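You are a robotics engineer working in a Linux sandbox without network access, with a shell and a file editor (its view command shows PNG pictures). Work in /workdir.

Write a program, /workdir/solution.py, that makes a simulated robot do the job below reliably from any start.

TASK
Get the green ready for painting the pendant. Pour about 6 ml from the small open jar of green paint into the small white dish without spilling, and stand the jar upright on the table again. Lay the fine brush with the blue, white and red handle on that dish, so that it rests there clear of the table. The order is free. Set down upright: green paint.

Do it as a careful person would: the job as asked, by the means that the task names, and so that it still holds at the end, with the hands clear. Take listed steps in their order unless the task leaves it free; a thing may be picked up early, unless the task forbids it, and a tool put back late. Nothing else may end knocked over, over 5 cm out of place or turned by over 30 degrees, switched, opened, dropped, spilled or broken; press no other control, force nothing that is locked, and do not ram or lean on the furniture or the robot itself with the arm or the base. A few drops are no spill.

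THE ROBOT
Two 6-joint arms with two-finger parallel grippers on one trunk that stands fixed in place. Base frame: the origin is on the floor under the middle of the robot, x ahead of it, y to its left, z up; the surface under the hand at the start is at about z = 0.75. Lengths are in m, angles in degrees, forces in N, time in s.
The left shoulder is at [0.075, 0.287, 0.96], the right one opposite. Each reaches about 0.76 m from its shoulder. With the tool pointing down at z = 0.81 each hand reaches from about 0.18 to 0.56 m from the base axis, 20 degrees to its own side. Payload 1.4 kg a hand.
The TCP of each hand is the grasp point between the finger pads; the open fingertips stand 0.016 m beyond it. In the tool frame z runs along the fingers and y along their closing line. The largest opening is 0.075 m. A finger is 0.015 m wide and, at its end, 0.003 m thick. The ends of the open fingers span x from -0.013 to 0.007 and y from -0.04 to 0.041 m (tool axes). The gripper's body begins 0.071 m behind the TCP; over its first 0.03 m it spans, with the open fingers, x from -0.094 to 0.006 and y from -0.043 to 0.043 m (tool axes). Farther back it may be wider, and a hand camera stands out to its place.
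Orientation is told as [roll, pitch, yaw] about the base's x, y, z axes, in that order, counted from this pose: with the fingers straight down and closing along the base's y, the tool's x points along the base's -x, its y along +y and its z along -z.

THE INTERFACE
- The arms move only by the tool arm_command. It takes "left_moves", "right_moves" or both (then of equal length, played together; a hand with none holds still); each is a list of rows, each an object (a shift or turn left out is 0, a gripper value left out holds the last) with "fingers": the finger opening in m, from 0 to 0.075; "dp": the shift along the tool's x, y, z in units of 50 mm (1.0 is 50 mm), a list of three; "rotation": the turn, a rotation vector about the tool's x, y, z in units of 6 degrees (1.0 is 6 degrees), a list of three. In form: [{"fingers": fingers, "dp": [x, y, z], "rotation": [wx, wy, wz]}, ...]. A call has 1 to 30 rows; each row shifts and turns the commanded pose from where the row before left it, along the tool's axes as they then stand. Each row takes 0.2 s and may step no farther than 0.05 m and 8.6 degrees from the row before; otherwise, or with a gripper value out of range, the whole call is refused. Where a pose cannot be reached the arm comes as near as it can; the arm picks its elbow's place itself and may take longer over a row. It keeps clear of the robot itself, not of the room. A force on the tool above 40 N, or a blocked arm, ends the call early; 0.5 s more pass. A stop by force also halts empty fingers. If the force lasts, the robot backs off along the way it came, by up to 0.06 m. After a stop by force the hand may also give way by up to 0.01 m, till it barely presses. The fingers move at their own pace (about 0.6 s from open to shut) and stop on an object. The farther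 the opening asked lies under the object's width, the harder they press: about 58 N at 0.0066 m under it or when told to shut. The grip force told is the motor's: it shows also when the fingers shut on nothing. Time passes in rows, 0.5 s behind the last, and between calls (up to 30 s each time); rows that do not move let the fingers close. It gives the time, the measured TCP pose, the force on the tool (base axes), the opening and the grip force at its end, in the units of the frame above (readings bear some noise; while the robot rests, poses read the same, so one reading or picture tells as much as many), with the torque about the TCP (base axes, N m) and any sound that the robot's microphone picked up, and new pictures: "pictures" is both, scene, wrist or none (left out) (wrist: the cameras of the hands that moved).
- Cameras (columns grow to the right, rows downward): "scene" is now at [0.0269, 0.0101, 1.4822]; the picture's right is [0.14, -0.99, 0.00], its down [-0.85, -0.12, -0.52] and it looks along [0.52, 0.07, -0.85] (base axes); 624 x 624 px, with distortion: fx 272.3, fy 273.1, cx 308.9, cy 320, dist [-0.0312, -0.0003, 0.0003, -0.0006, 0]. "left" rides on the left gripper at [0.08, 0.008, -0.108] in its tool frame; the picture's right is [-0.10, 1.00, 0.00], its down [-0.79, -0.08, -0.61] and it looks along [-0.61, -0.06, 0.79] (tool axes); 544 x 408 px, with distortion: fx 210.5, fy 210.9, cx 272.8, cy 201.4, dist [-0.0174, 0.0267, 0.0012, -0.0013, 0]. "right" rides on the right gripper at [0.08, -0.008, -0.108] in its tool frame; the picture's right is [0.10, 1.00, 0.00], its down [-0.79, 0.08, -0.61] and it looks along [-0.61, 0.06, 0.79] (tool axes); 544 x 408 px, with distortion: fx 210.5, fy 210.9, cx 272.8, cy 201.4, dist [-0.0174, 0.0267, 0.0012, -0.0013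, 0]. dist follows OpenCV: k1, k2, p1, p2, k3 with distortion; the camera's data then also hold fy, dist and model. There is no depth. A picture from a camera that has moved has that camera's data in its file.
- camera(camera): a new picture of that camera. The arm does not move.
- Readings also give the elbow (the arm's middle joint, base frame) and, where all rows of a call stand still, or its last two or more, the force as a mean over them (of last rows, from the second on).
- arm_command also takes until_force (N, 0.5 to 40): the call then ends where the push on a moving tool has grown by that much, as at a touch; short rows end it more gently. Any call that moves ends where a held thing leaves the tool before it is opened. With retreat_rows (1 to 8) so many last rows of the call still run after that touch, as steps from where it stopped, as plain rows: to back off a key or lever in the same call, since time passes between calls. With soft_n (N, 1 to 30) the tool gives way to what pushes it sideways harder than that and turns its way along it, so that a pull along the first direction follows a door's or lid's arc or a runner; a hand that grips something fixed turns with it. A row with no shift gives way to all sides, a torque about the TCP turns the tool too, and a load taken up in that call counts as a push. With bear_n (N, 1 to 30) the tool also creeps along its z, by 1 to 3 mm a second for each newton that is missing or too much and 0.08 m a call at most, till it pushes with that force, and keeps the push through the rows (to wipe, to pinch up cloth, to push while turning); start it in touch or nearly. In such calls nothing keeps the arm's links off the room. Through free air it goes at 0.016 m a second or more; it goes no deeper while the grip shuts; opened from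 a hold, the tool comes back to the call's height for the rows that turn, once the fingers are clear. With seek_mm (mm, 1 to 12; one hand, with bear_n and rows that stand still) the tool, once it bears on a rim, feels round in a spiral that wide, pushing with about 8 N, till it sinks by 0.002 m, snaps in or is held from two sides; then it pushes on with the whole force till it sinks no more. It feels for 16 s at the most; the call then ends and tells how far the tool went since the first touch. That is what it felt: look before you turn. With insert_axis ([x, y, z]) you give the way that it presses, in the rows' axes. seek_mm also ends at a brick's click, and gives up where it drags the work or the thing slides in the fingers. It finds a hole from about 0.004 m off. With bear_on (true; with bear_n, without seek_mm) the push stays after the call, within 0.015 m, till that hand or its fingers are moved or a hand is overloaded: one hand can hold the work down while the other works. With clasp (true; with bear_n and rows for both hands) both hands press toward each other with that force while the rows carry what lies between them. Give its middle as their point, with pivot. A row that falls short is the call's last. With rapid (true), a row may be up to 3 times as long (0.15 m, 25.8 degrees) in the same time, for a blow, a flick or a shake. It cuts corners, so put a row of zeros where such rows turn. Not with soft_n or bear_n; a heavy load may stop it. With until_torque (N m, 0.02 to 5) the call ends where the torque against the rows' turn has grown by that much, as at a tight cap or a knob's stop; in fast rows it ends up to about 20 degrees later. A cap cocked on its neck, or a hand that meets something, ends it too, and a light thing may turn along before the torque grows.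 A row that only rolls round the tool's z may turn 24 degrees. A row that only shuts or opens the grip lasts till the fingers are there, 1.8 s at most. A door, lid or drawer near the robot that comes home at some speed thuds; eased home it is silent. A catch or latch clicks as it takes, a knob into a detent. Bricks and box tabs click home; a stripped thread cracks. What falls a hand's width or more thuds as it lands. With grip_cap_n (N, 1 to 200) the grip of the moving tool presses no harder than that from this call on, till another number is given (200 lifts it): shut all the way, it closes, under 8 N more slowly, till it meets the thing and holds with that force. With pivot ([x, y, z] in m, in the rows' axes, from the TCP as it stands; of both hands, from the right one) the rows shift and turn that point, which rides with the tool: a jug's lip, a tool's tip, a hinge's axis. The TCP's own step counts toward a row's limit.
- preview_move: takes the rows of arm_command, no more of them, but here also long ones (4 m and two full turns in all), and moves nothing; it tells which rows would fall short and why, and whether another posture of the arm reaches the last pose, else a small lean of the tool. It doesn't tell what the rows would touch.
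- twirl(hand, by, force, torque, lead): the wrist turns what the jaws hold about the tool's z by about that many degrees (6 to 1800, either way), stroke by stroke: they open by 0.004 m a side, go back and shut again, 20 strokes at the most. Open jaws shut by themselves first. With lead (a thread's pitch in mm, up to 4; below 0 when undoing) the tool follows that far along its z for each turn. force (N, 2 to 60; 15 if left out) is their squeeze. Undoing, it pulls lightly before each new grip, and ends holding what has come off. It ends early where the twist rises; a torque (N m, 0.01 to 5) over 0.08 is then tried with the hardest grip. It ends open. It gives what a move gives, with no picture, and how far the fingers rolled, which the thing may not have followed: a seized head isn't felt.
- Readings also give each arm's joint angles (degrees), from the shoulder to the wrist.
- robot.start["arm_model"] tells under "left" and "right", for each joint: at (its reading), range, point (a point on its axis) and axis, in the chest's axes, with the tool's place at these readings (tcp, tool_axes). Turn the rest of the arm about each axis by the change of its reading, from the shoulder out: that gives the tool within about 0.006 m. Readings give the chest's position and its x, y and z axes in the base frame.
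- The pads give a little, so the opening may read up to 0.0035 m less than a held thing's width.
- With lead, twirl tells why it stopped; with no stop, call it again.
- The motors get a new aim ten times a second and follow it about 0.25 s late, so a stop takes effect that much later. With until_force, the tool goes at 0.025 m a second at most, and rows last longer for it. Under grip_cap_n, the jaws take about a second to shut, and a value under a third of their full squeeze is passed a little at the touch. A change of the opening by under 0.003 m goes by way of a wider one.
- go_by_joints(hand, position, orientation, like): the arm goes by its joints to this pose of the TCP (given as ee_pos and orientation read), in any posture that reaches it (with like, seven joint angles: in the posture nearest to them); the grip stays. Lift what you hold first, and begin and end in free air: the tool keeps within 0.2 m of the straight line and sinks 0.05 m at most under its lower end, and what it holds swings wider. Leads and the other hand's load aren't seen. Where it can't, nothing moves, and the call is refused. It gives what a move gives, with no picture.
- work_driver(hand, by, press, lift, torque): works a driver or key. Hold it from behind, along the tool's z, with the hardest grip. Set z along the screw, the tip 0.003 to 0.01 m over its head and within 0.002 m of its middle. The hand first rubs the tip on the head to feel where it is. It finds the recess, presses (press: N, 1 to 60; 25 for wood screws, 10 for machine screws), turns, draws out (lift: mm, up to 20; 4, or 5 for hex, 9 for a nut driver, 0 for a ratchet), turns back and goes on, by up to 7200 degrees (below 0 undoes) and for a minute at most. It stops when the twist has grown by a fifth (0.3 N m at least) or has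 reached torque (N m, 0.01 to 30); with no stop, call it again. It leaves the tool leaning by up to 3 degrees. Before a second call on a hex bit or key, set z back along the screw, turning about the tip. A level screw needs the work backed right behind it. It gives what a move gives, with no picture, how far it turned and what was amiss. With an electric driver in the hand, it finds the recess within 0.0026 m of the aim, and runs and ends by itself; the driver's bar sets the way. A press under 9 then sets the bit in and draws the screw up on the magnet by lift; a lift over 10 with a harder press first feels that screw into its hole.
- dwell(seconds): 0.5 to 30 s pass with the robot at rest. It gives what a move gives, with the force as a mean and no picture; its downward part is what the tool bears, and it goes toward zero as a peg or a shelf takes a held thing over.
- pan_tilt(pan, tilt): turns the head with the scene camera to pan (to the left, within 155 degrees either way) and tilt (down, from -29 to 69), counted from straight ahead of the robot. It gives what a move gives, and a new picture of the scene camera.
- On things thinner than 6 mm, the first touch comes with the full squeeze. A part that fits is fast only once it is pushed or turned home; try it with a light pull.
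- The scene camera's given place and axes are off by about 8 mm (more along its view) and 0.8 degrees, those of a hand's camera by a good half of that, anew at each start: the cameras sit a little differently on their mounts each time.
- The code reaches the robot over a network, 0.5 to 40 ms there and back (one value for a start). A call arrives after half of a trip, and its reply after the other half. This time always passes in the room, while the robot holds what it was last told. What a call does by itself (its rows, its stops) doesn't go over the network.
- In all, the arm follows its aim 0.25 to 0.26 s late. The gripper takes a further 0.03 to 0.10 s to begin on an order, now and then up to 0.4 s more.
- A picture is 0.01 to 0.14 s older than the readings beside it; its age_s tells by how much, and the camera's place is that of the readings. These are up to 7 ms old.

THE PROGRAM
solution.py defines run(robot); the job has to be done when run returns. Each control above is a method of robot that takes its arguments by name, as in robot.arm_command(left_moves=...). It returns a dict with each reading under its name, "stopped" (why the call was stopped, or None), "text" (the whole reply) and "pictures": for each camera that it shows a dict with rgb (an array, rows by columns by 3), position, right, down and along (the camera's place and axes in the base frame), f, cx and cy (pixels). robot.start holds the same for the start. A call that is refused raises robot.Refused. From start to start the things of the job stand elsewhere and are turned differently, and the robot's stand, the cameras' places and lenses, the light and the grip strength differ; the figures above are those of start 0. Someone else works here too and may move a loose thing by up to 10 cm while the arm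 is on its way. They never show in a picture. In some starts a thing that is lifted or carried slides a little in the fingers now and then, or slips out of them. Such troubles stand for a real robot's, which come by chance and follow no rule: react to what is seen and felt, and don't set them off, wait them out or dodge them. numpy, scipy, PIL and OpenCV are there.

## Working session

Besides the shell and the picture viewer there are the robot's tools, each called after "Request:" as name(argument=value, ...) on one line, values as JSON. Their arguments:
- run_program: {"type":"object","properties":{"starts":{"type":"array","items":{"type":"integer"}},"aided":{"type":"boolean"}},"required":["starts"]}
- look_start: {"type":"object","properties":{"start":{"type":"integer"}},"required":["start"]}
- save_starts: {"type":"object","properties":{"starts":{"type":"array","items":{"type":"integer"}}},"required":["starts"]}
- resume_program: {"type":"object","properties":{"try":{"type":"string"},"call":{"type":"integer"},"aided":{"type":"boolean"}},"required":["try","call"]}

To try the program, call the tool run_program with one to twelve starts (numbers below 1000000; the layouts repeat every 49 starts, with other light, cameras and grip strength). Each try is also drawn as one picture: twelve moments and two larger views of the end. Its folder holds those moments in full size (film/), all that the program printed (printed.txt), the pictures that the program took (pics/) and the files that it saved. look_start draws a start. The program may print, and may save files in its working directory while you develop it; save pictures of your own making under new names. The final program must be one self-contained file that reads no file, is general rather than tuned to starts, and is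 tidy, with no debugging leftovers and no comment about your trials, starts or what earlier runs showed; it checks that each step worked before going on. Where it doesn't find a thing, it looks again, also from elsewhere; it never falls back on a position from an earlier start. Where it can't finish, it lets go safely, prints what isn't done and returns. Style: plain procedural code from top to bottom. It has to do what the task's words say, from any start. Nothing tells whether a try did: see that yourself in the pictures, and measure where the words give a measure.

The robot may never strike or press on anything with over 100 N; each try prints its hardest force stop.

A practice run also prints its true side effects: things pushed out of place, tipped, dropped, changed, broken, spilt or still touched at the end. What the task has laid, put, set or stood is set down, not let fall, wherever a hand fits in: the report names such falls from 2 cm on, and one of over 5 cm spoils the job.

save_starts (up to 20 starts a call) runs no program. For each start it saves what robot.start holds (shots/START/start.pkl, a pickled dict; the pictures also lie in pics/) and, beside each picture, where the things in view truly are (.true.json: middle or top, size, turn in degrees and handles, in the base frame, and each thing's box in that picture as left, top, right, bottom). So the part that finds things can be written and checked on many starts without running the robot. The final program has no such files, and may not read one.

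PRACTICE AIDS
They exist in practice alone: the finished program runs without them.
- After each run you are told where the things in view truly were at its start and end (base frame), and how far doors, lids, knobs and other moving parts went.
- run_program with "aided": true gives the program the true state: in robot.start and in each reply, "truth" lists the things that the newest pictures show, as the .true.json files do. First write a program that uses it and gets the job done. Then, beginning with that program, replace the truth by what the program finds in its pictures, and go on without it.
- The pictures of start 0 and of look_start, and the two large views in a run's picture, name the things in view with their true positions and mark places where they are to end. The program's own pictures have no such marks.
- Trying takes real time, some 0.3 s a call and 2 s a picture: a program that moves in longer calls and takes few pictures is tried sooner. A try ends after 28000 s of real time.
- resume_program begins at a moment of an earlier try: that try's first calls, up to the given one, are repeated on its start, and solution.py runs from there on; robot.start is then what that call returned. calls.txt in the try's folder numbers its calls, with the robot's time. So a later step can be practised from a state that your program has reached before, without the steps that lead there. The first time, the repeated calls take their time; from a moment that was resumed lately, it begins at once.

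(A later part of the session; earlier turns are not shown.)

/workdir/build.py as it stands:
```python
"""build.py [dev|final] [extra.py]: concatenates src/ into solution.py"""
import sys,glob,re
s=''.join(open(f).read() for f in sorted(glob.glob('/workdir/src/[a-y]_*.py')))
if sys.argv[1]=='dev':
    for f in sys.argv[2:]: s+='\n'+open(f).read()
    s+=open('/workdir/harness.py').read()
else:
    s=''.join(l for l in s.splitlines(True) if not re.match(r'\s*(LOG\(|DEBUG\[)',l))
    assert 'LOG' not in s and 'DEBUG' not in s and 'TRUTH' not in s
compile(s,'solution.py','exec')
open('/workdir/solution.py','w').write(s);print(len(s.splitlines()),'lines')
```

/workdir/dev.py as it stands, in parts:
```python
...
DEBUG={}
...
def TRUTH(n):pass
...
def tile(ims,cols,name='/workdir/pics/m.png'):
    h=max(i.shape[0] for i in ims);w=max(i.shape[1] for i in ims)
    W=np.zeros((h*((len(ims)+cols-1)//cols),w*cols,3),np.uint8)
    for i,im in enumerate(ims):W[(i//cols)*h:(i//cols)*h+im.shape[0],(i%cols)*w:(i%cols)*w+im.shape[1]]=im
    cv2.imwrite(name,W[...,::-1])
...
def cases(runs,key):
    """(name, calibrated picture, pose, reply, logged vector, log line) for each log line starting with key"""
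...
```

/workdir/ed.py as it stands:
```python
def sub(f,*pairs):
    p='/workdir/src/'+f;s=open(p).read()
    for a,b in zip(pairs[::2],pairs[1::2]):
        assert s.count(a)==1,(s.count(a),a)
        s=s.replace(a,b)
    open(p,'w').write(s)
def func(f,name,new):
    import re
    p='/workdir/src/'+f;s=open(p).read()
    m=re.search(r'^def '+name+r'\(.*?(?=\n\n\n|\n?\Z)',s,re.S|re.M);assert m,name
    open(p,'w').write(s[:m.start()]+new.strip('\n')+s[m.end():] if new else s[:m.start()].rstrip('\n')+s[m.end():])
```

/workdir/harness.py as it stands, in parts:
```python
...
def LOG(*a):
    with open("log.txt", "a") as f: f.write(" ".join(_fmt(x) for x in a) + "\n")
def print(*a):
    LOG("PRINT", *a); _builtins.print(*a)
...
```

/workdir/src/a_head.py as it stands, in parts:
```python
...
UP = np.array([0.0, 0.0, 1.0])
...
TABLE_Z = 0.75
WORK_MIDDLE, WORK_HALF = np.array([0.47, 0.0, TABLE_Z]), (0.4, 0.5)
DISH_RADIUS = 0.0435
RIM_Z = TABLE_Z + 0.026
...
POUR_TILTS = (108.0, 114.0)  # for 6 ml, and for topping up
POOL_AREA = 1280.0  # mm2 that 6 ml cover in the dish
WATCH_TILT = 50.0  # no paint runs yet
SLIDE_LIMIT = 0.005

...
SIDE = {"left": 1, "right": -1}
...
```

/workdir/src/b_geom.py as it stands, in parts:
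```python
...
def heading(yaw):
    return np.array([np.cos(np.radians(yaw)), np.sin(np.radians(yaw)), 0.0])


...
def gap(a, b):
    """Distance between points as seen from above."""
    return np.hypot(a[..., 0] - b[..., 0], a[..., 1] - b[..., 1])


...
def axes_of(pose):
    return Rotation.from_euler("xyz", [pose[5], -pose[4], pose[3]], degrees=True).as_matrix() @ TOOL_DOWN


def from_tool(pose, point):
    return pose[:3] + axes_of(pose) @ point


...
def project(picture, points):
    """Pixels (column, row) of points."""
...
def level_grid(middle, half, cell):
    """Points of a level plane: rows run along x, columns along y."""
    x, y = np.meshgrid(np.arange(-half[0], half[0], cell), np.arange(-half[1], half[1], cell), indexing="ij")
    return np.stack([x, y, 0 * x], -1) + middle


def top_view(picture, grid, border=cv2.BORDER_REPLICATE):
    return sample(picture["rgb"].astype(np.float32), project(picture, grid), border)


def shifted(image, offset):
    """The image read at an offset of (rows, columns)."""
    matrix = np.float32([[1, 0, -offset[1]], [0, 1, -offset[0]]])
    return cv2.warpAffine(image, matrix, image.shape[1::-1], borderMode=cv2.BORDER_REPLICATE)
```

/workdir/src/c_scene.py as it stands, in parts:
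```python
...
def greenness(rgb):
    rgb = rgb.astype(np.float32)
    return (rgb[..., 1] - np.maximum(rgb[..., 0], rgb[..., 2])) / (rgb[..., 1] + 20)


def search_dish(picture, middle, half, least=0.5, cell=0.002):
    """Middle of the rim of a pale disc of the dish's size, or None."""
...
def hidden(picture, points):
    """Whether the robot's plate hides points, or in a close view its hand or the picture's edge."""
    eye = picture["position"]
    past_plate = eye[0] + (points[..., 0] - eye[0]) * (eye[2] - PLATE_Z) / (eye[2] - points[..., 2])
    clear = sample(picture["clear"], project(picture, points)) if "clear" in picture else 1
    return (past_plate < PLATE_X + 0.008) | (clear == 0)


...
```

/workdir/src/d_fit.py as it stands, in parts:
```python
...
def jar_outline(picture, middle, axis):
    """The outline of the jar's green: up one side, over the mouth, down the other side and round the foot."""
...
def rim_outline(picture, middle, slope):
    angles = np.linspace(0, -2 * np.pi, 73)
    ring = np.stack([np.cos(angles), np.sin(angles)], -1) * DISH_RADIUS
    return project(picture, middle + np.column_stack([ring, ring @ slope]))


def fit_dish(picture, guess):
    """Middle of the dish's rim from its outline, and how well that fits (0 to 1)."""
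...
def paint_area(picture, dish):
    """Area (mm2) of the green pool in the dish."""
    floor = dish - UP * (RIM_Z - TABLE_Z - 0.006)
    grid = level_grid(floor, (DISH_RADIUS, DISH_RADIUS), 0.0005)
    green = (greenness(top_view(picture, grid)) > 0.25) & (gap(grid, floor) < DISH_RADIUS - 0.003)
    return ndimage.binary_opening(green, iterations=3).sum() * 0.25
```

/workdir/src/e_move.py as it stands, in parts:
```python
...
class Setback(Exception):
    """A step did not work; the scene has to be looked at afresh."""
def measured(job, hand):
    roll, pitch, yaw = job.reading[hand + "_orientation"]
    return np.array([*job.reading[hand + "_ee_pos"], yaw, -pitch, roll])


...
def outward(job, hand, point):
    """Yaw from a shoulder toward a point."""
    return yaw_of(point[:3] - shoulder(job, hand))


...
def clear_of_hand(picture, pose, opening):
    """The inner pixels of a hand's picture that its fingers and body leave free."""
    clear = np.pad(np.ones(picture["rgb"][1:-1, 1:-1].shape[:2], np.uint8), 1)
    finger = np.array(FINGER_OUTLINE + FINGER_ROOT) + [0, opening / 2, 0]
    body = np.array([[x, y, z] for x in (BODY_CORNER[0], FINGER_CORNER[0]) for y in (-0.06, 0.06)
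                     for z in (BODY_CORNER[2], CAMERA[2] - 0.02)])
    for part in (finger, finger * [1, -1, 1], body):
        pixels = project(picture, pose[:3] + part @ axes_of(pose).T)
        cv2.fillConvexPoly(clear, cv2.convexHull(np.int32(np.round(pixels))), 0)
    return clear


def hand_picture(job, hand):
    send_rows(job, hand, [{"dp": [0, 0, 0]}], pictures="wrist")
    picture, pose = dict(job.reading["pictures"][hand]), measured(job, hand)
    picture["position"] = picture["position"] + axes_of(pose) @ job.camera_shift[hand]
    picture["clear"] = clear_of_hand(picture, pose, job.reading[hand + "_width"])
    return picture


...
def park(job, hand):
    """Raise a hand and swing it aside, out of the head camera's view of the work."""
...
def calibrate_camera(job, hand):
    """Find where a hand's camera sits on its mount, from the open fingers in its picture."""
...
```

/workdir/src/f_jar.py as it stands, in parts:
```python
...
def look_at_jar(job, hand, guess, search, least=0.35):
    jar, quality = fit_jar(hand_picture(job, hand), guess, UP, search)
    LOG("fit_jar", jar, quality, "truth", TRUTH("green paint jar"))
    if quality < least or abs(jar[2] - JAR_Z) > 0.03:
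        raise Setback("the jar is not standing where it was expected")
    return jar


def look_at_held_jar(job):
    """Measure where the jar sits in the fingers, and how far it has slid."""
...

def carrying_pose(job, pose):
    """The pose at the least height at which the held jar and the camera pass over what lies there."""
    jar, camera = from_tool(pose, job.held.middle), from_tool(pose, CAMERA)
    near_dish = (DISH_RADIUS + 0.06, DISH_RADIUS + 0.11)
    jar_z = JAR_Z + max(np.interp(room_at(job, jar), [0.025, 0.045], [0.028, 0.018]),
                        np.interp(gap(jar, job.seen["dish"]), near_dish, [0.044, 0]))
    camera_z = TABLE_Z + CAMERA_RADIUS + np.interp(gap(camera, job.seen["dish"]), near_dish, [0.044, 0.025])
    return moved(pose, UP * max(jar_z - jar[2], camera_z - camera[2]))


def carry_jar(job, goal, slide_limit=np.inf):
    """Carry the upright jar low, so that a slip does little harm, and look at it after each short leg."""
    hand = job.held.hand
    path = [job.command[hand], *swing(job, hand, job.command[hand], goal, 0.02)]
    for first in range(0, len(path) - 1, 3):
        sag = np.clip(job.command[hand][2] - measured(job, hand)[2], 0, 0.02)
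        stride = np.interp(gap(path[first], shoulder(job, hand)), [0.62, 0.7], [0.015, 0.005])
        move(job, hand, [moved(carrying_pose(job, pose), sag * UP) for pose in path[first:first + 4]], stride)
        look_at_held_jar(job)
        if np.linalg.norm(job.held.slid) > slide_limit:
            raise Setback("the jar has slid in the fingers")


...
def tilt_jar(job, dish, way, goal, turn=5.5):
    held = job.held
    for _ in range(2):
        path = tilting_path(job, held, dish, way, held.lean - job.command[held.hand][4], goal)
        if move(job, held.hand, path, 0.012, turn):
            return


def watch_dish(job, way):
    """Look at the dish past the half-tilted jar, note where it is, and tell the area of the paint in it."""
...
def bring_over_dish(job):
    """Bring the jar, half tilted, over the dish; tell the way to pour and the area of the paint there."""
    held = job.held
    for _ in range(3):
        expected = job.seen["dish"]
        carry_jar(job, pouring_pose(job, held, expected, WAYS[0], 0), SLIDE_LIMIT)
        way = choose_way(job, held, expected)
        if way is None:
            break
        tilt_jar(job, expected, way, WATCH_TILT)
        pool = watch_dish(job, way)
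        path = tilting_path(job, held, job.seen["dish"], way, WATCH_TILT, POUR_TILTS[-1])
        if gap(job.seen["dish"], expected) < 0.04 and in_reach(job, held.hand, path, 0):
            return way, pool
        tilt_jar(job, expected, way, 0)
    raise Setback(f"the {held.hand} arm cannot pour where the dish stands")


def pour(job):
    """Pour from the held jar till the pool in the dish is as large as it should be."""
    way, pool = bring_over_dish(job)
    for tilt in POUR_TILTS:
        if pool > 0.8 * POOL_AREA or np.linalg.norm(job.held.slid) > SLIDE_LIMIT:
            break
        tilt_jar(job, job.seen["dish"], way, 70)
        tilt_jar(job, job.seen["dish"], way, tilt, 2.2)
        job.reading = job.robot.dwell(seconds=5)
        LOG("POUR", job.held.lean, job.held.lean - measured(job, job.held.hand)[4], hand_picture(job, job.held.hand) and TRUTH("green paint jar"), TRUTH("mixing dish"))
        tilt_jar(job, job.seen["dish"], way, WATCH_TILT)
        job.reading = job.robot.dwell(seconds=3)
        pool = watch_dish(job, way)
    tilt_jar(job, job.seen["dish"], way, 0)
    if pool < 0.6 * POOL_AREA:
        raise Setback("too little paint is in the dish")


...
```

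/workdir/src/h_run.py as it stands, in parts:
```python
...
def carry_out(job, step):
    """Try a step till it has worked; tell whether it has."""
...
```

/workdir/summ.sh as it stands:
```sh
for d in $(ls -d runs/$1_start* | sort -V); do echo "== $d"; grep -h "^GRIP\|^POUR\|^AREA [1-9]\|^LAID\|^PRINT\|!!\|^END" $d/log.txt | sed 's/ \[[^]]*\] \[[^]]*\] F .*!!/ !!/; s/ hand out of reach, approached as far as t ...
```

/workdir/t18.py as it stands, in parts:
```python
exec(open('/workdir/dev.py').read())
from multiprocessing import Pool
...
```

```bash
cd /workdir && sed -n 60,200p src/d_fit.py; for s in 13 18; do grep -B3 "^PRINT" runs/032_start$s/log.txt | cut -c1-100; done; cat > t19.py <<'EOF'
exec(open('/workdir/dev.py').read())
ims=[]
for s in ('10','22','15'):
  for name,P,pose,r,v,l in cases('032_start'+s,'AREA'):
    im=P['rgb'][::-1,::-1][120:408,112:432].copy();cv2.putText(im,name+' '+l.strip(),(2,12),0,0.45,(255,255,0));ims.append(im)
tile(ims,4)
EOF
python t19.py
```

```text
    for sense in (1, -1):
        points += [(-sense * radius, 0, z) for z, radius in JAR_PROFILE[::sense]]
        z, radius = JAR_PROFILE[::sense][-1]
        points += [sense * radius * heading(180 - angle * np.sign(camera_height - z)) + z * UP for angle in range(15, 181, 15)]
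    return project(picture, foot + np.array(points) @ [side, np.cross(axis, side), axis])


def jar_colour(picture, distance):
    """How green each pixel is; the orange stripe on the jar's label counts as the green above and below it."""
    red, green, blue = np.moveaxis(cv2.GaussianBlur(picture["rgb"].astype(np.float32), (0, 0), 0.6), -1, 0)
    colour = np.maximum(green - np.maximum(red, blue), 0)
    stripe = np.ones((round(0.008 * picture["f"] / distance) | 1, 1))
    return np.where(blue < 0.7 * red, cv2.morphologyEx(colour, cv2.MORPH_CLOSE, stripe), colour)


def fit_jar(picture, guess, axis, search):
    """Middle of the jar from its outline, and how well that fits (0 to 1)."""
    sight = guess - picture["position"]
    frame = np.array([picture["right"], np.cross(unit(sight), picture["right"]), unit(sight)])
    shifts = np.array(across_view(picture, search, 0.003))
    green = jar_colour(picture, np.linalg.norm(sight))
    green /= max(np.percentile(sample(green, project(picture, [guess + shifts])), 97), 20)

    def score(values, reach):
        outline = jar_outline(picture, guess + values[:3] @ frame, unit(axis + values[3] * frame[0]))
        pixels, normals = along_outline(outline, 120)
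        edge = np.tanh(2 * edge_steps(green, pixels, normals, reach)).mean()
        outside = sample(green, np.array([pixels + (reach + extra) * normals for extra in (2, 4)]))
        return edge - np.clip(2 * outside.min(0) - 0.2, 0, 1).mean() - 5 * values[3] ** 2

    fits = []
    for depth in (-0.16, 0, 0.16):
        starts = [np.array([*frame @ (shift + depth * sight), 0]) for shift in shifts]
        start = max(starts, key=lambda values: score(values, 4))
        fits.append(fit(score, start, np.array([0.0007, 0.0007, 0.003, 0.01]), (4, 2, 1)))
    fits = [(values, quality) for values, quality in fits if abs(values[2]) < 0.25 * np.linalg.norm(sight)]
    values = max(fits, key=lambda entry: entry[1], default=(np.zeros(4), 0))[0]
    DEBUG["axis"] = unit(axis + values[3] * frame[0])
    return guess + values[:3] @ frame, score(values, 2.5)


def rim_outline(picture, middle, slope):
    angles = np.linspace(0, -2 * np.pi, 73)
    ring = np.stack([np.cos(angles), np.sin(angles)], -1) * DISH_RADIUS
    return project(picture, middle + np.column_stack([ring, ring @ slope]))


def fit_dish(picture, guess):
    """Middle of the dish's rim from its outline, and how well that fits (0 to 1)."""
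    pale = np.log(cv2.GaussianBlur(picture["rgb"].astype(np.float32).min(-1), (0, 0), 0.7) + 60)

    def score(values, reach):
        outline = rim_outline(picture, guess + values[:3], values[3:])
        return np.tanh(edge_steps(pale, *along_outline(outline, 144), reach) / 0.5).mean() - values[3:] @ values[3:]

    values, quality = fit(score, np.zeros(5), np.array([0.001, 0.001, 0.002, 0.01, 0.01]), (5, 2.5, 1, 1))
    DEBUG["slope"] = values[3:]
    return guess + values[:3], score(values, 2.5)


def paint_area(picture, dish):
    """Area (mm2) of the green pool in the dish."""
    floor = dish - UP * (RIM_Z - TABLE_Z - 0.006)
    grid = level_grid(floor, (DISH_RADIUS, DISH_RADIUS), 0.0005)
    green = (greenness(top_view(picture, grid)) > 0.25) & (gap(grid, floor) < DISH_RADIUS - 0.003)
    return ndimage.binary_opening(green, iterations=3).sum() * 0.25
   #142 t=122.0 rP 1 [0.2423 -0.0354 0.7962] [-0.4 11 76] F [-0.6 -1.2 1.7] w 0.0221 0
search_brush 0.8395 [0.2983 -0.0588 0.75] 77
truth [[0.309 -0.068 0.753] 79 0]
PRINT Setback: the brush is not where it was expected
   #158 t=122.6 lP 1 [0.3703 0.0364 0.798] [0.7 -0.3 -70.2] F [-0.9 0.6 2] w 0.0225 0
search_brush 0.4478 [0.3214 0.0125 0.75] 288
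truth [[0.322 0.023 0.753] 109 135]
PRINT Setback: the brush is not where it was expected
```

View /workdir/pics/m.png

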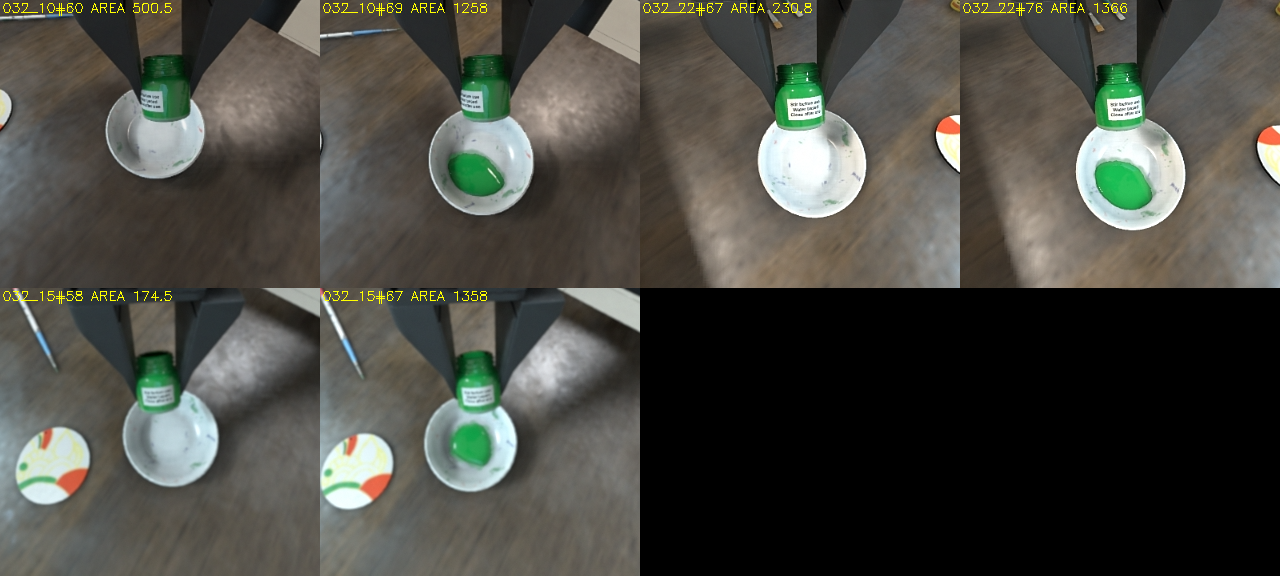

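```bash
cd /workdir && cat > t19.py <<'EOF'
exec(open('/workdir/dev.py').read())
ims=[]
for d in sorted(glob.glob('runs/03[02]_start*')):
  C=list(cases(d[5:],('POUR','fit_dish')))
  for i,(name,P,pose,r,v,l) in enumerate(C):
    if l.startswith('POUR'):
      g=C[i-1][4];dish,q=fit_dish(P,g)
      qs=[fit_dish(P,g+0.06*heading(a))[1] for a in (0,90,180,270)]
      print(name,(dish-g)*1000,round(q,2),'shifted',np.round(np.array(qs)*10,1))
      im=P['rgb'].copy();cv2.polylines(im,[np.int32(rim_outline(P,g,np.zeros(2)))],True,(255,0,0))
      im=im[::-1,::-1][70:290,142:402].copy();cv2.putText(im,name,(2,12),0,0.45,(255,255,0));ims.append(im)
tile(ims[:10],5)
EOF
python t19.py
```

```text
030_12#62 [ 0.5 -0.9 12. ] 0.08 shifted [ 1.4  0.9  1.6 -0.2]
030_14#67 [ -0.6   8.  -19.2] 0.16 shifted [1.2 0.6 0.9 0.9]
030_19#66 [ 0.2 -8.6 -2.6] 0.12 shifted [ 1.2  1.8  1.7 -0. ]
030_23#63 [-2.4 -2.5  8.2] 0.12 shifted [1.6 0.8 2.  0.5]
030_24#79 [-17.1  15.2  -7.5] 0.19 shifted [0.5 1.5 1.1 0.9]
030_32#59 [ -0.3  -4.1 -31.5] 0.23 shifted [1.3 1.2 0.9 2. ]
030_38#80 [-14.5 -10.   20.2] 0.17 shifted [0.6 1.2 2.3 1.1]
032_10#65 [ -1.4   9.2 -19.1] 0.14 shifted [1.  0.7 1.2 0.7]
032_11#55 [  13.7   23.9 -204.7] 0.41 shifted [0.8 1.7 1.4 1.1]
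032_13#74 [ 13.   -2.  -42.8] 0.23 shifted [0.7 1.7 1.1 0.5]
032_14#67 [ -3.6  19.5 -93.5] 0.25 shifted [0.9 0.4 1.  0.7]
032_15#63 [ 0.9 -0.9 18.2] 0.05 shifted [1.1 0.6 0.8 0.6]
032_18#79 [-3.2 -5.2  1.2] 0.08 shifted [0.5 0.9 1.  0.6]
032_20#70 [ 3.4 -0.3  8.2] 0.03 shifted [1.2 1.5 1.3 0.5]
032_22#72 [ 11.1  -0.4 -37.9] 0.16 shifted [0.6 0.9 2.3 1.3]
```

View /workdir/pics/m.png

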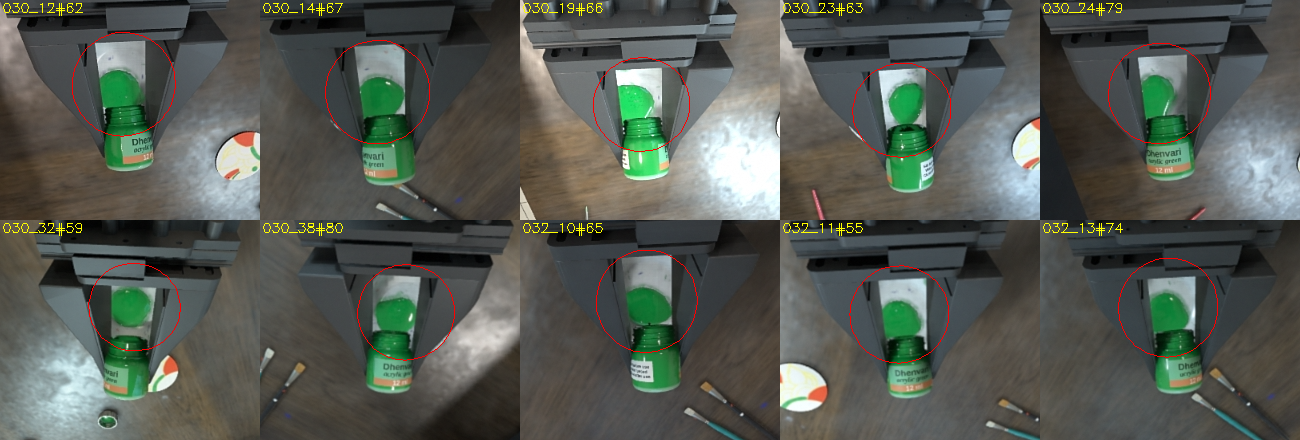

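```bash
cd /workdir && cat > e1.py <<'EOF'
from ed import *
func('d_fit.py','paint_area','''def paint_area(picture, dish):
    """Area (mm2) of the green pool in the dish."""
    floor = dish - UP * (RIM_Z - TABLE_Z - 0.006)
    grid = level_grid(floor, (DISH_RADIUS, DISH_RADIUS), 0.0005)
    green = (greenness(top_view(picture, grid)) > 0.25) & (gap(grid, floor) < DISH_RADIUS - 0.003)
    return ndimage.binary_opening(green & ~hidden(picture, grid), iterations=3).sum() * 0.25
''')
sub('b_geom.py','''def shifted(image, offset):''','''def blank(image, pixels):
    """Set the image to zero within the hull of some pixels."""
    cv2.fillConvexPoly(image, cv2.convexHull(np.int32(np.round(pixels))), 0)


def shifted(image, offset):''')
sub('e_move.py','''        pixels = project(picture, pose[:3] + part @ axes_of(pose).T)
        cv2.fillConvexPoly(clear, cv2.convexHull(np.int32(np.round(pixels))), 0)
''','''        blank(clear, project(picture, pose[:3] + part @ axes_of(pose).T))
''')
sub('f_jar.py','''"truth", TRUTH("green paint jar"))
    return picture
''','''"truth", TRUTH("green paint jar"))
    blank(picture["clear"], jar_outline(picture, from_tool(pose, held.middle), axes_of(pose) @ held.axis))
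    return picture
''','''        tilt_jar(job, job.seen["dish"], way, 70)
''','''        tilt_jar(job, job.seen["dish"], way, BRIM_TILT)
        LOG("BRIM", look_at_held_jar(job) and job.seen["dish"], job.held.middle, job.held.axis)
''')
sub('a_head.py','''WATCH_TILT = 50.0  # no paint runs yet
''','''WATCH_TILT = 50.0  # the camera sees the dish past the jar
BRIM_TILT = 66.0  # the paint is about to run
''')
EOF
python e1.py && python build.py dev
```

```text
1177 lines
```

Request:
run_program(starts=[25,26,33,34,35,36], aided=true)

```text
start 25: the program ran to its end; ended at 165 s after 171 calls; force stops 0; side effects: none; picture: runs/033_start25/film.png
truly, at the start (base frame, m): green paint jar middle [0.573, -0.053, 0.768], turned 20.0 degrees; mixing dish middle [0.298, 0.081, 0.763], turned -161.0 degrees; work table top [0.665, -0.05, 0.75], turned -90.0 degrees; fine paint brush middle [0.246, -0.219, 0.753], turned 37.0 degrees; half-painted pendant middle [0.45, -0.051, 0.751], turned -90.0 degrees; flat paint brush middle [0.405, 0.285, 0.754], turned -98.0 degrees; green paint jar lid middle [0.502, -0.147, 0.755], turned -90.0 degrees; resin brush middle [0.438, 0.285, 0.753], turned -94.0 degrees; blue paint jar lid middle [0.525, -0.325, 0.785], turned -80.0 degrees; blue paint jar middle [0.525, -0.325, 0.768], turned -80.0 degrees; wooden liner brush middle [0.415, -0.395, 0.753], turned 103.0 degrees; red and white earring middle [0.597, -0.224, 0.751], turned 122.0 degrees; yellow paint jar lid middle [0.655, 0.078, 0.785], turned -68.0 degrees; orange paint jar lid middle [0.664, 0.153, 0.785], turned -124.0 degrees; cotton bud middle [0.485, -0.41, 0.752], turned 70.0 degrees; yellow paint jar middle [0.655, 0.078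, 0.768], turned -68.0 degrees
truly, at the end (base frame, m): green paint jar middle [0.415, 0.014, 0.768], turned -24.0 degrees; mixing dish middle [0.298, 0.081, 0.763], turned -161.0 degrees; work table top [0.665, -0.05, 0.75], turned -90.0 degrees; fine paint brush middle [0.3, 0.078, 0.778], turned -34.0 degrees; yellow pendant middle [0.48, 0.51, 0.805], turned -90.0 degrees; banding wheel middle [0.48, 0.51, 0.798], turned to -0.0 degrees (shut 0.0, open 360.0); wooden liner brush middle [0.415, -0.395, 0.753], turned 103.0 degrees; sponge middle [0.43, -0.55, 0.766]; pencil middle [0.38, 0.57, 0.754], turned -86.0 degrees; cotton bud middle [0.485, -0.41, 0.752], turned 70.0 degrees; banding wheel base middle [0.48, 0.51, 0.768], turned -90.0 degrees; cotton bud middle [0.508, -0.435, 0.752], turned 81.0 degrees; blue paint jar lid middle [0.525, -0.325, 0.785], turned -80.0 degrees; flat paint brush middle [0.405, 0.285, 0.754], turned -98.0 degrees; resin brush middle [0.438, 0.285, 0.753], turned -94.0 degrees; necklace middle [0.522, -0.512, 0.752], turned -90.0 degrees
truly, parts that move: banding wheel turns from 0 (shut) to 360 (open) degrees: -0 at the start, -0 to -0 on the way, -0 at the end

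start 26: the program ran to its end; ended at 193 s after 190 calls; force stops 0; side effects: none; picture: runs/033_start26/film.png
truly, at the start (base frame, m): green paint jar middle [0.671, 0.007, 0.768], turned -24.0 degrees; mixing dish middle [0.325, 0.053, 0.763], turned -35.0 degrees; work table top [0.765, 0.0, 0.75], turned -90.0 degrees; fine paint brush middle [0.375, -0.165, 0.753], turned -19.0 degrees; flat paint brush middle [0.505, 0.335, 0.754], turned -98.0 degrees; half-painted pendant middle [0.55, -0.001, 0.751], turned -90.0 degrees; resin brush middle [0.538, 0.335, 0.753], turned -94.0 degrees; green paint jar lid middle [0.602, -0.097, 0.755], turned -90.0 degrees; wooden liner brush middle [0.515, -0.345, 0.753], turned 103.0 degrees
truly, at the end (base frame, m): green paint jar middle [0.45, 0.0, 0.768], turned -76.0 degrees; mixing dish middle [0.325, 0.053, 0.763], turned -35.0 degrees; work table top [0.765, 0.0, 0.75], turned -90.0 degrees; fine paint brush middle [0.324, 0.055, 0.778], turned 20.0 degrees; sponge middle [0.53, -0.5, 0.766]; flat paint brush middle [0.505, 0.335, 0.754], turned -98.0 degrees; wooden liner brush middle [0.515, -0.345, 0.753], turned 103.0 degrees; yellow pendant middle [0.58, 0.56, 0.805], turned -90.0 degrees; resin brush middle [0.538, 0.335, 0.753], turned -94.0 degrees; banding wheel middle [0.58, 0.56, 0.798], turned to -0.0 degrees (shut 0.0, open 360.0); pencil middle [0.48, 0.62, 0.754], turned -86.0 degrees; cotton bud middle [0.585, -0.36, 0.752], turned 70.0 degrees; banding wheel base middle [0.58, 0.56, 0.768], turned -90.0 degrees; cotton bud middle [0.608, -0.385, 0.752], turned 81.0 degrees; necklace middle [0.622, -0.462, 0.752], turned -90.0 degrees; blue paint jar lid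 middle [0.625, -0.275, 0.785], turned -80.0 degrees
truly, parts that move: banding wheel turns from 0 (shut) to 360 (open) degrees: -0 at the start, -0 to -0 on the way, -0 at the end
Setback: the brush is not where it was expected

start 33: the program ran to its end; ended at 165 s after 157 calls; force stops 0; side effects: none; picture: runs/033_start33/film.png
truly, at the start (base frame, m): green paint jar middle [0.585, 0.023, 0.768], turned 157.0 degrees; mixing dish middle [0.342, 0.09, 0.763], turned 156.0 degrees; work table top [0.765, -0.05, 0.75], turned -90.0 degrees; fine paint brush middle [0.473, -0.077, 0.753], turned 102.0 degrees; flat paint brush middle [0.505, 0.285, 0.754], turned -98.0 degrees; resin brush middle [0.538, 0.285, 0.753], turned -94.0 degrees; half-painted pendant middle [0.55, -0.051, 0.751], turned -90.0 degrees; green paint jar lid middle [0.602, -0.147, 0.755], turned -90.0 degrees
truly, at the end (base frame, m): green paint jar middle [0.477, 0.046, 0.768], turned 100.0 degrees; mixing dish middle [0.342, 0.09, 0.763], turned 157.0 degrees; work table top [0.765, -0.05, 0.75], turned -90.0 degrees; fine paint brush middle [0.344, 0.095, 0.778], turned 145.0 degrees; wooden liner brush middle [0.515, -0.395, 0.753], turned 103.0 degrees; yellow pendant middle [0.58, 0.51, 0.805], turned -90.0 degrees; pencil middle [0.48, 0.57, 0.754], turned -86.0 degrees; banding wheel middle [0.58, 0.51, 0.798], turned to -0.0 degrees (shut 0.0, open 360.0); sponge middle [0.53, -0.55, 0.766]; flat paint brush middle [0.505, 0.285, 0.754], turned -98.0 degrees; banding wheel base middle [0.58, 0.51, 0.768], turned -90.0 degrees; resin brush middle [0.538, 0.285, 0.753], turned -94.0 degrees; cotton bud middle [0.585, -0.41, 0.752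], turned 70.0 degrees; cotton bud middle [0.608, -0.435, 0.752], turned 81.0 degrees; blue paint jar lid middle [0.625, -0.325, 0.785], turned -80.0 degrees; necklace middle [0.622, -0.512, 0.752], turned -90.0 degrees
truly, parts that move: banding wheel turns from 0 (shut) to 360 (open) degrees: -0 at the start, -0 to -0 on the way, -0 at the end

start 34: the program ran to its end; ended at 166 s after 166 calls; force stops 0; side effects: none; picture: runs/033_start34/film.png
truly, at the start (base frame, m): green paint jar middle [0.574, -0.035, 0.768], turned 45.0 degrees; mixing dish middle [0.361, 0.124, 0.763], turned 131.0 degrees; work table top [0.715, 0.0, 0.75], turned -90.0 degrees; fine paint brush middle [0.319, -0.222, 0.753], turned -112.0 degrees; flat paint brush middle [0.455, 0.335, 0.754], turned -98.0 degrees; half-painted pendant middle [0.5, -0.001, 0.751], turned -90.0 degrees; resin brush middle [0.488, 0.335, 0.753], turned -94.0 degrees; green paint jar lid middle [0.552, -0.097, 0.755], turned -90.0 degrees; wooden liner brush middle [0.465, -0.345, 0.753], turned 103.0 degrees; blue paint jar lid middle [0.575, -0.275, 0.785], turned -80.0 degrees; blue paint jar middle [0.575, -0.275, 0.768], turned -80.0 degrees
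truly, at the end (base frame, m): green paint jar middle [0.497, 0.083, 0.768], turned 12.0 degrees; mixing dish middle [0.361, 0.124, 0.763], turned 131.0 degrees; work table top [0.715, 0.0, 0.75], turned -90.0 degrees; fine paint brush middle [0.365, 0.123, 0.778], turned -43.0 degrees; sponge middle [0.48, -0.5, 0.766]; flat paint brush middle [0.455, 0.335, 0.754], turned -98.0 degrees; yellow pendant middle [0.53, 0.56, 0.805], turned -90.0 degrees; wooden liner brush middle [0.465, -0.345, 0.753], turned 103.0 degrees; banding wheel middle [0.53, 0.56, 0.798], turned to -0.0 degrees (shut 0.0, open 360.0); resin brush middle [0.488, 0.335, 0.753], turned -94.0 degrees; pencil middle [0.43, 0.62, 0.754], turned -86.0 degrees; cotton bud middle [0.535, -0.36, 0.752], turned 70.0 degrees; banding wheel base middle [0.53, 0.56, 0.768], turned -90.0 degrees; cotton bud middle [0.558, -0.385, 0.752], turned 81.0 degrees; necklace middle [0.572, -0.462, 0.752], turned -90.0 degrees; blue paint jar lid middle [0.575, -0.275, 0.785], turned -80.0 degrees
truly, parts that move: banding wheel turns from 0 (shut) to 360 (open) degrees: -0 at the start, -0 to -0 on the way, -0 at the end

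start 35: the program ran to its end; ended at 164 s after 174 calls; force stops 0; side effects: none; picture: runs/033_start35/film.png
truly, at the start (base frame, m): green paint jar middle [0.547, -0.083, 0.768], turned 78.0 degrees; mixing dish middle [0.41, 0.106, 0.763], turned -169.0 degrees; work table top [0.815, 0.0, 0.75], turned -90.0 degrees; fine paint brush middle [0.313, -0.084, 0.753], turned -66.0 degrees; sponge middle [0.58, -0.5, 0.766]; wooden liner brush middle [0.565, -0.345, 0.753], turned 103.0 degrees; flat paint brush middle [0.555, 0.335, 0.754], turned -98.0 degrees; resin brush middle [0.588, 0.335, 0.753], turned -94.0 degrees; half-painted pendant middle [0.6, -0.001, 0.751], turned -90.0 degrees; cotton bud middle [0.635, -0.36, 0.752], turned 70.0 degrees
truly, at the end (base frame, m): green paint jar middle [0.474, -0.024, 0.768], turned 96.0 degrees; mixing dish middle [0.41, 0.106, 0.763], turned -169.0 degrees; work table top [0.815, 0.0, 0.75], turned -90.0 degrees; fine paint brush middle [0.408, 0.107, 0.778], turned -32.0 degrees; sponge middle [0.58, -0.5, 0.766]; flat paint brush middle [0.555, 0.335, 0.754], turned -98.0 degrees; wooden liner brush middle [0.565, -0.345, 0.753], turned 103.0 degrees; pencil middle [0.53, 0.62, 0.754], turned -86.0 degrees; resin brush middle [0.588, 0.335, 0.753], turned -94.0 degrees; yellow pendant middle [0.63, 0.56, 0.805], turned -90.0 degrees; banding wheel middle [0.63, 0.56, 0.798], turned to -0.0 degrees (shut 0.0, open 360.0); cotton bud middle [0.635, -0.36, 0.752], turned 70.0 degrees; banding wheel base middle [0.63, 0.56, 0.768], turned -90.0 degrees; cotton bud middle [0.658, -0.385, 0.752], turned 81.0 degrees; necklace middle [0.672, -0.462, 0.752], turned -90.0 degrees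; blue paint jar lid middle [0.675, -0.275, 0.785], turned -80.0 degrees
truly, parts that move: banding wheel turns from 0 (shut) to 360 (open) degrees: -0 at the start, -0 to -0 on the way, -0 at the end

start 36: the program ran to its end; ended at 171 s after 169 calls; force stops 0; side effects: none; picture: runs/033_start36/film.png
truly, at the start (base frame, m): green paint jar middle [0.665, 0.016, 0.768], turned 29.0 degrees; mixing dish middle [0.403, 0.083, 0.763], turned -64.0 degrees; work table top [0.715, 0.0, 0.75], turned -90.0 degrees; fine paint brush middle [0.272, -0.074, 0.753], turned 162.0 degrees; flat paint brush middle [0.455, 0.335, 0.754], turned -98.0 degrees; half-painted pendant middle [0.5, -0.001, 0.751], turned -90.0 degrees; resin brush middle [0.488, 0.335, 0.753], turned -94.0 degrees; green paint jar lid middle [0.552, -0.097, 0.755], turned -90.0 degrees; wooden liner brush middle [0.465, -0.345, 0.753], turned 103.0 degrees; blue paint jar lid middle [0.575, -0.275, 0.785], turned -80.0 degrees; blue paint jar middle [0.575, -0.275, 0.768], turned -80.0 degrees; cotton bud middle [0.535, -0.36, 0.752], turned 70.0 degrees
truly, at the end (base frame, m): green paint jar middle [0.542, 0.073, 0.768], turned -11.0 degrees; mixing dish middle [0.402, 0.083, 0.763], turned -66.0 degrees; work table top [0.715, 0.0, 0.75], turned -90.0 degrees; fine paint brush middle [0.405, 0.086, 0.778], turned 135.0 degrees; sponge middle [0.48, -0.5, 0.766]; wooden liner brush middle [0.465, -0.345, 0.753], turned 103.0 degrees; yellow pendant middle [0.53, 0.56, 0.805], turned -90.0 degrees; flat paint brush middle [0.455, 0.335, 0.754], turned -98.0 degrees; banding wheel middle [0.53, 0.56, 0.798], turned to -0.0 degrees (shut 0.0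, open 360.0); cotton bud middle [0.535, -0.36, 0.752], turned 70.0 degrees; resin brush middle [0.488, 0.335, 0.753], turned -94.0 degrees; pencil middle [0.43, 0.62, 0.754], turned -86.0 degrees; cotton bud middle [0.558, -0.385, 0.752], turned 81.0 degrees; necklace middle [0.572, -0.462, 0.752], turned -90.0 degrees; banding wheel base middle [0.53, 0.56, 0.768], turned -90.0 degrees; blue paint jar lid middle [0.575, -0.275, 0.785], turned -80.0 degrees
truly, parts that move: banding wheel turns from 0 (shut) to 360 (open) degrees: -0 at the start, -0 to -0 on the way, -0 at the end
```

```bash
cd /workdir && sh summ.sh 033 90 | grep -v "^END\|^GRIP"; cat > t19.py <<'EOF'
exec(open('/workdir/dev.py').read())
ims=[]
for name,P,pose,r,g,l in cases(sys.argv[1],'BRIM'):
      dish,q=fit_dish(P,g)
      qs=[fit_dish(P,g+0.05*heading(a)) for a in (0,90,180,270)]
      f=search_dish(P,g,(0.14,0.14),0.0)
      print(name,(dish-g)*1000,round(q,2),'search %.2f'%DEBUG['dish'][0].max(),(f-g)[:2]*1000,'shifted',['%.2f/%.0f'%(q,1000*np.linalg.norm(d-g-0.05*heading(a))) for (d,q),a in zip(qs,(0,90,180,270))])
      im=P['rgb'].copy();cv2.polylines(im,[np.int32(rim_outline(P,g,np.zeros(2)))],True,(255,0,0))
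      im=im[::-1,::-1][110:330,142:402].copy();cv2.putText(im,name,(2,12),0,0.45,(255,255,0));ims.append(im)
tile(ims[:6],6)
EOF
python t19.py '033*'
```

```text
== runs/033_start25
POUR 43.9 107.2 [[0.281 0.071 0.835] -174 109] [[0.298 0.081 0.763] -161 0]
AREA 1291
LAID [0.0053 -0.0038 0.0025]
== runs/033_start26
POUR 49.6 107.1 [[0.317 0.047 0.832] -122 109] [[0.325 0.053 0.763] -35 0]
AREA 1295
PRINT Setback: the brush is not where it was expected
LAID [-0.0023 0.0018 0.0025]
== runs/033_start33
POUR 43.9 107.2 [[0.348 0.076 0.837] 110 105] [[0.342 0.09 0.763] 156 0]
AREA 1330
LAID [-0.0014 0.0077 0.0025]
== runs/033_start34
POUR 43.6 107 [[0.358 0.105 0.835] -176 106] [[0.361 0.124 0.763] 131 0]
AREA 1260
LAID [0.0027 0.0023 0.0025]
== runs/033_start35
POUR 44.1 107.7 [[0.429 0.109 0.842] -65 105] [[0.41 0.106 0.763] -169 0]
AREA 1315
LAID [-0.0011 0.0012 0.0025]
== runs/033_start36
POUR 47.2 107.1 [[0.405 0.098 0.828] -42 108] [[0.403 0.083 0.763] -64 0]
AREA 1250
LAID [0.0027 0.0069 0.0025]
033_25#62 [ 3.9 -1.3 -1.5] 0.57 search 0.44 [ 4. -4.] shifted ['0.03/14', '0.26/50', '0.13/43', '0.08/9']
033_26#74 [-1.5 -3.2 -1.6] 0.61 search 0.49 [ 0. -4.] shifted ['0.33/109', '0.12/34', '0.13/55', '0.06/5']
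033_33#62 [ 0.3 -1.5  0.6] 0.61 search 0.48 [ 2. -4.] shifted ['0.07/18', '0.22/18', '0.09/21', '0.10/28']
033_34#66 [ 2.2 -0.9  0.5] 0.61 search 0.47 [ 0. -2.] shifted ['0.01/15', '0.23/23', '0.02/7', '0.09/14']
033_35#61 [ 0.9 -1.5 -0.4] 0.64 search 0.52 [ 2. -2.] shifted ['0.06/2', '0.11/80', '0.09/8', '0.10/18']
033_36#71 [ 2.5 -2.8 -0.9] 0.56 search 0.45 [ 4. -4.] shifted ['0.11/10', '0.08/14', '0.07/38', '0.02/14']
```

```bash
cd /workdir && grep -B3 "^PRINT" runs/033_start26/log.txt | cut -c1-100; cat > e1.py <<'EOF'
from ed import *
func('f_jar.py','pour','''def ready_to_pour(job):
    """Whether, at a last look, the dish is still under the jar and the jar has kept its place in the fingers."""
    dish, quality = fit_dish(look_at_held_jar(job), job.seen["dish"])
    LOG("BRIM", dish - job.seen["dish"], quality)
    return quality > 0.3 and gap(dish, job.seen["dish"]) < 0.015 and not has_slid(job)


def pour(job):
    """Pour from the held jar till the pool in the dish is as large as it should be."""
    way, pool = bring_over_dish(job)
    for tilt in POUR_TILTS:
        if pool > 0.8 * POOL_AREA or has_slid(job):
            break
        tilt_jar(job, job.seen["dish"], way, BRIM_TILT)
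        if not ready_to_pour(job):
            break
        tilt_jar(job, job.seen["dish"], way, tilt, 2.2)
        job.reading = job.robot.dwell(seconds=5)
        LOG("POUR", job.held.lean, job.held.lean - measured(job, job.held.hand)[4], hand_picture(job, job.held.hand) and TRUTH("green paint jar"), TRUTH("mixing dish"))
        tilt_jar(job, job.seen["dish"], way, WATCH_TILT)
        job.reading = job.robot.dwell(seconds=3)
        pool = watch_dish(job, way)
    tilt_jar(job, job.seen["dish"], way, 0)
    if pool < 0.6 * POOL_AREA:
        raise Setback("too little paint is in the dish")
''')
sub('f_jar.py','''def carrying_pose(job, pose):''','''def has_slid(job):
    return np.linalg.norm(job.held.slid) > SLIDE_LIMIT


def carrying_pose(job, pose):''','def carry_jar(job, goal, slide_limit=np.inf):','def carry_jar(job, goal, to_pour=False):','if np.linalg.norm(job.held.slid) > slide_limit:','if to_pour and has_slid(job):','WAYS[0], 0), SLIDE_LIMIT)','WAYS[0], 0), to_pour=True)')
EOF
python e1.py; cat > exp/p4.py <<'EOF'
def pour(job):
    way, pool = bring_over_dish(job)
    tilt={298:101,325:104,342:108,361:110,410:113,403:116}[round(TRUTH("mixing dish")[0][0]*1000)]
    dish=job.seen["dish"]+0.085*heading(outward(job,job.held.hand,job.seen["dish"]))
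    tilt_jar(job, dish, way, BRIM_TILT); look_at_held_jar(job)
    tilt_jar(job, dish, way, tilt, 2.2)
    job.reading = job.robot.dwell(seconds=5)
    print("POUR", tilt, hand_picture(job, job.held.hand) and TRUTH("green paint jar"))
    tilt_jar(job, dish, way, WATCH_TILT)
    job.reading = job.robot.dwell(seconds=3)
    job.robot.pan_tilt(pan=150,tilt=0)
def run(robot):
    job = SimpleNamespace(robot=robot, reading=robot.start, command={}, camera_shift={}, held=None, seen={},
                          grid=level_grid(WORK_MIDDLE, WORK_HALF, 0.003), room=None, missed=set())
    for hand in SIDE:
        job.command[hand], job.camera_shift[hand] = measured(job, hand), np.zeros(3)
    for hand in SIDE:
        park(job, hand)
        calibrate_camera(job, hand)
    carry_out(job, do_pouring)
EOF
python build.py dev exp/p4.py
```

```text
   #125 t=127.6 rP 1 [0.373 -0.1603 0.7948] [0.4 -0.9 -16.9] F [0 -1.1 1.4] w 0.0223 0
search_brush 0.1078 [0.4069 -0.2016 0.75] 336
truth [[0.424 -0.21 0.753] -24 0]
PRINT Setback: the brush is not where it was expected
1210 lines
```

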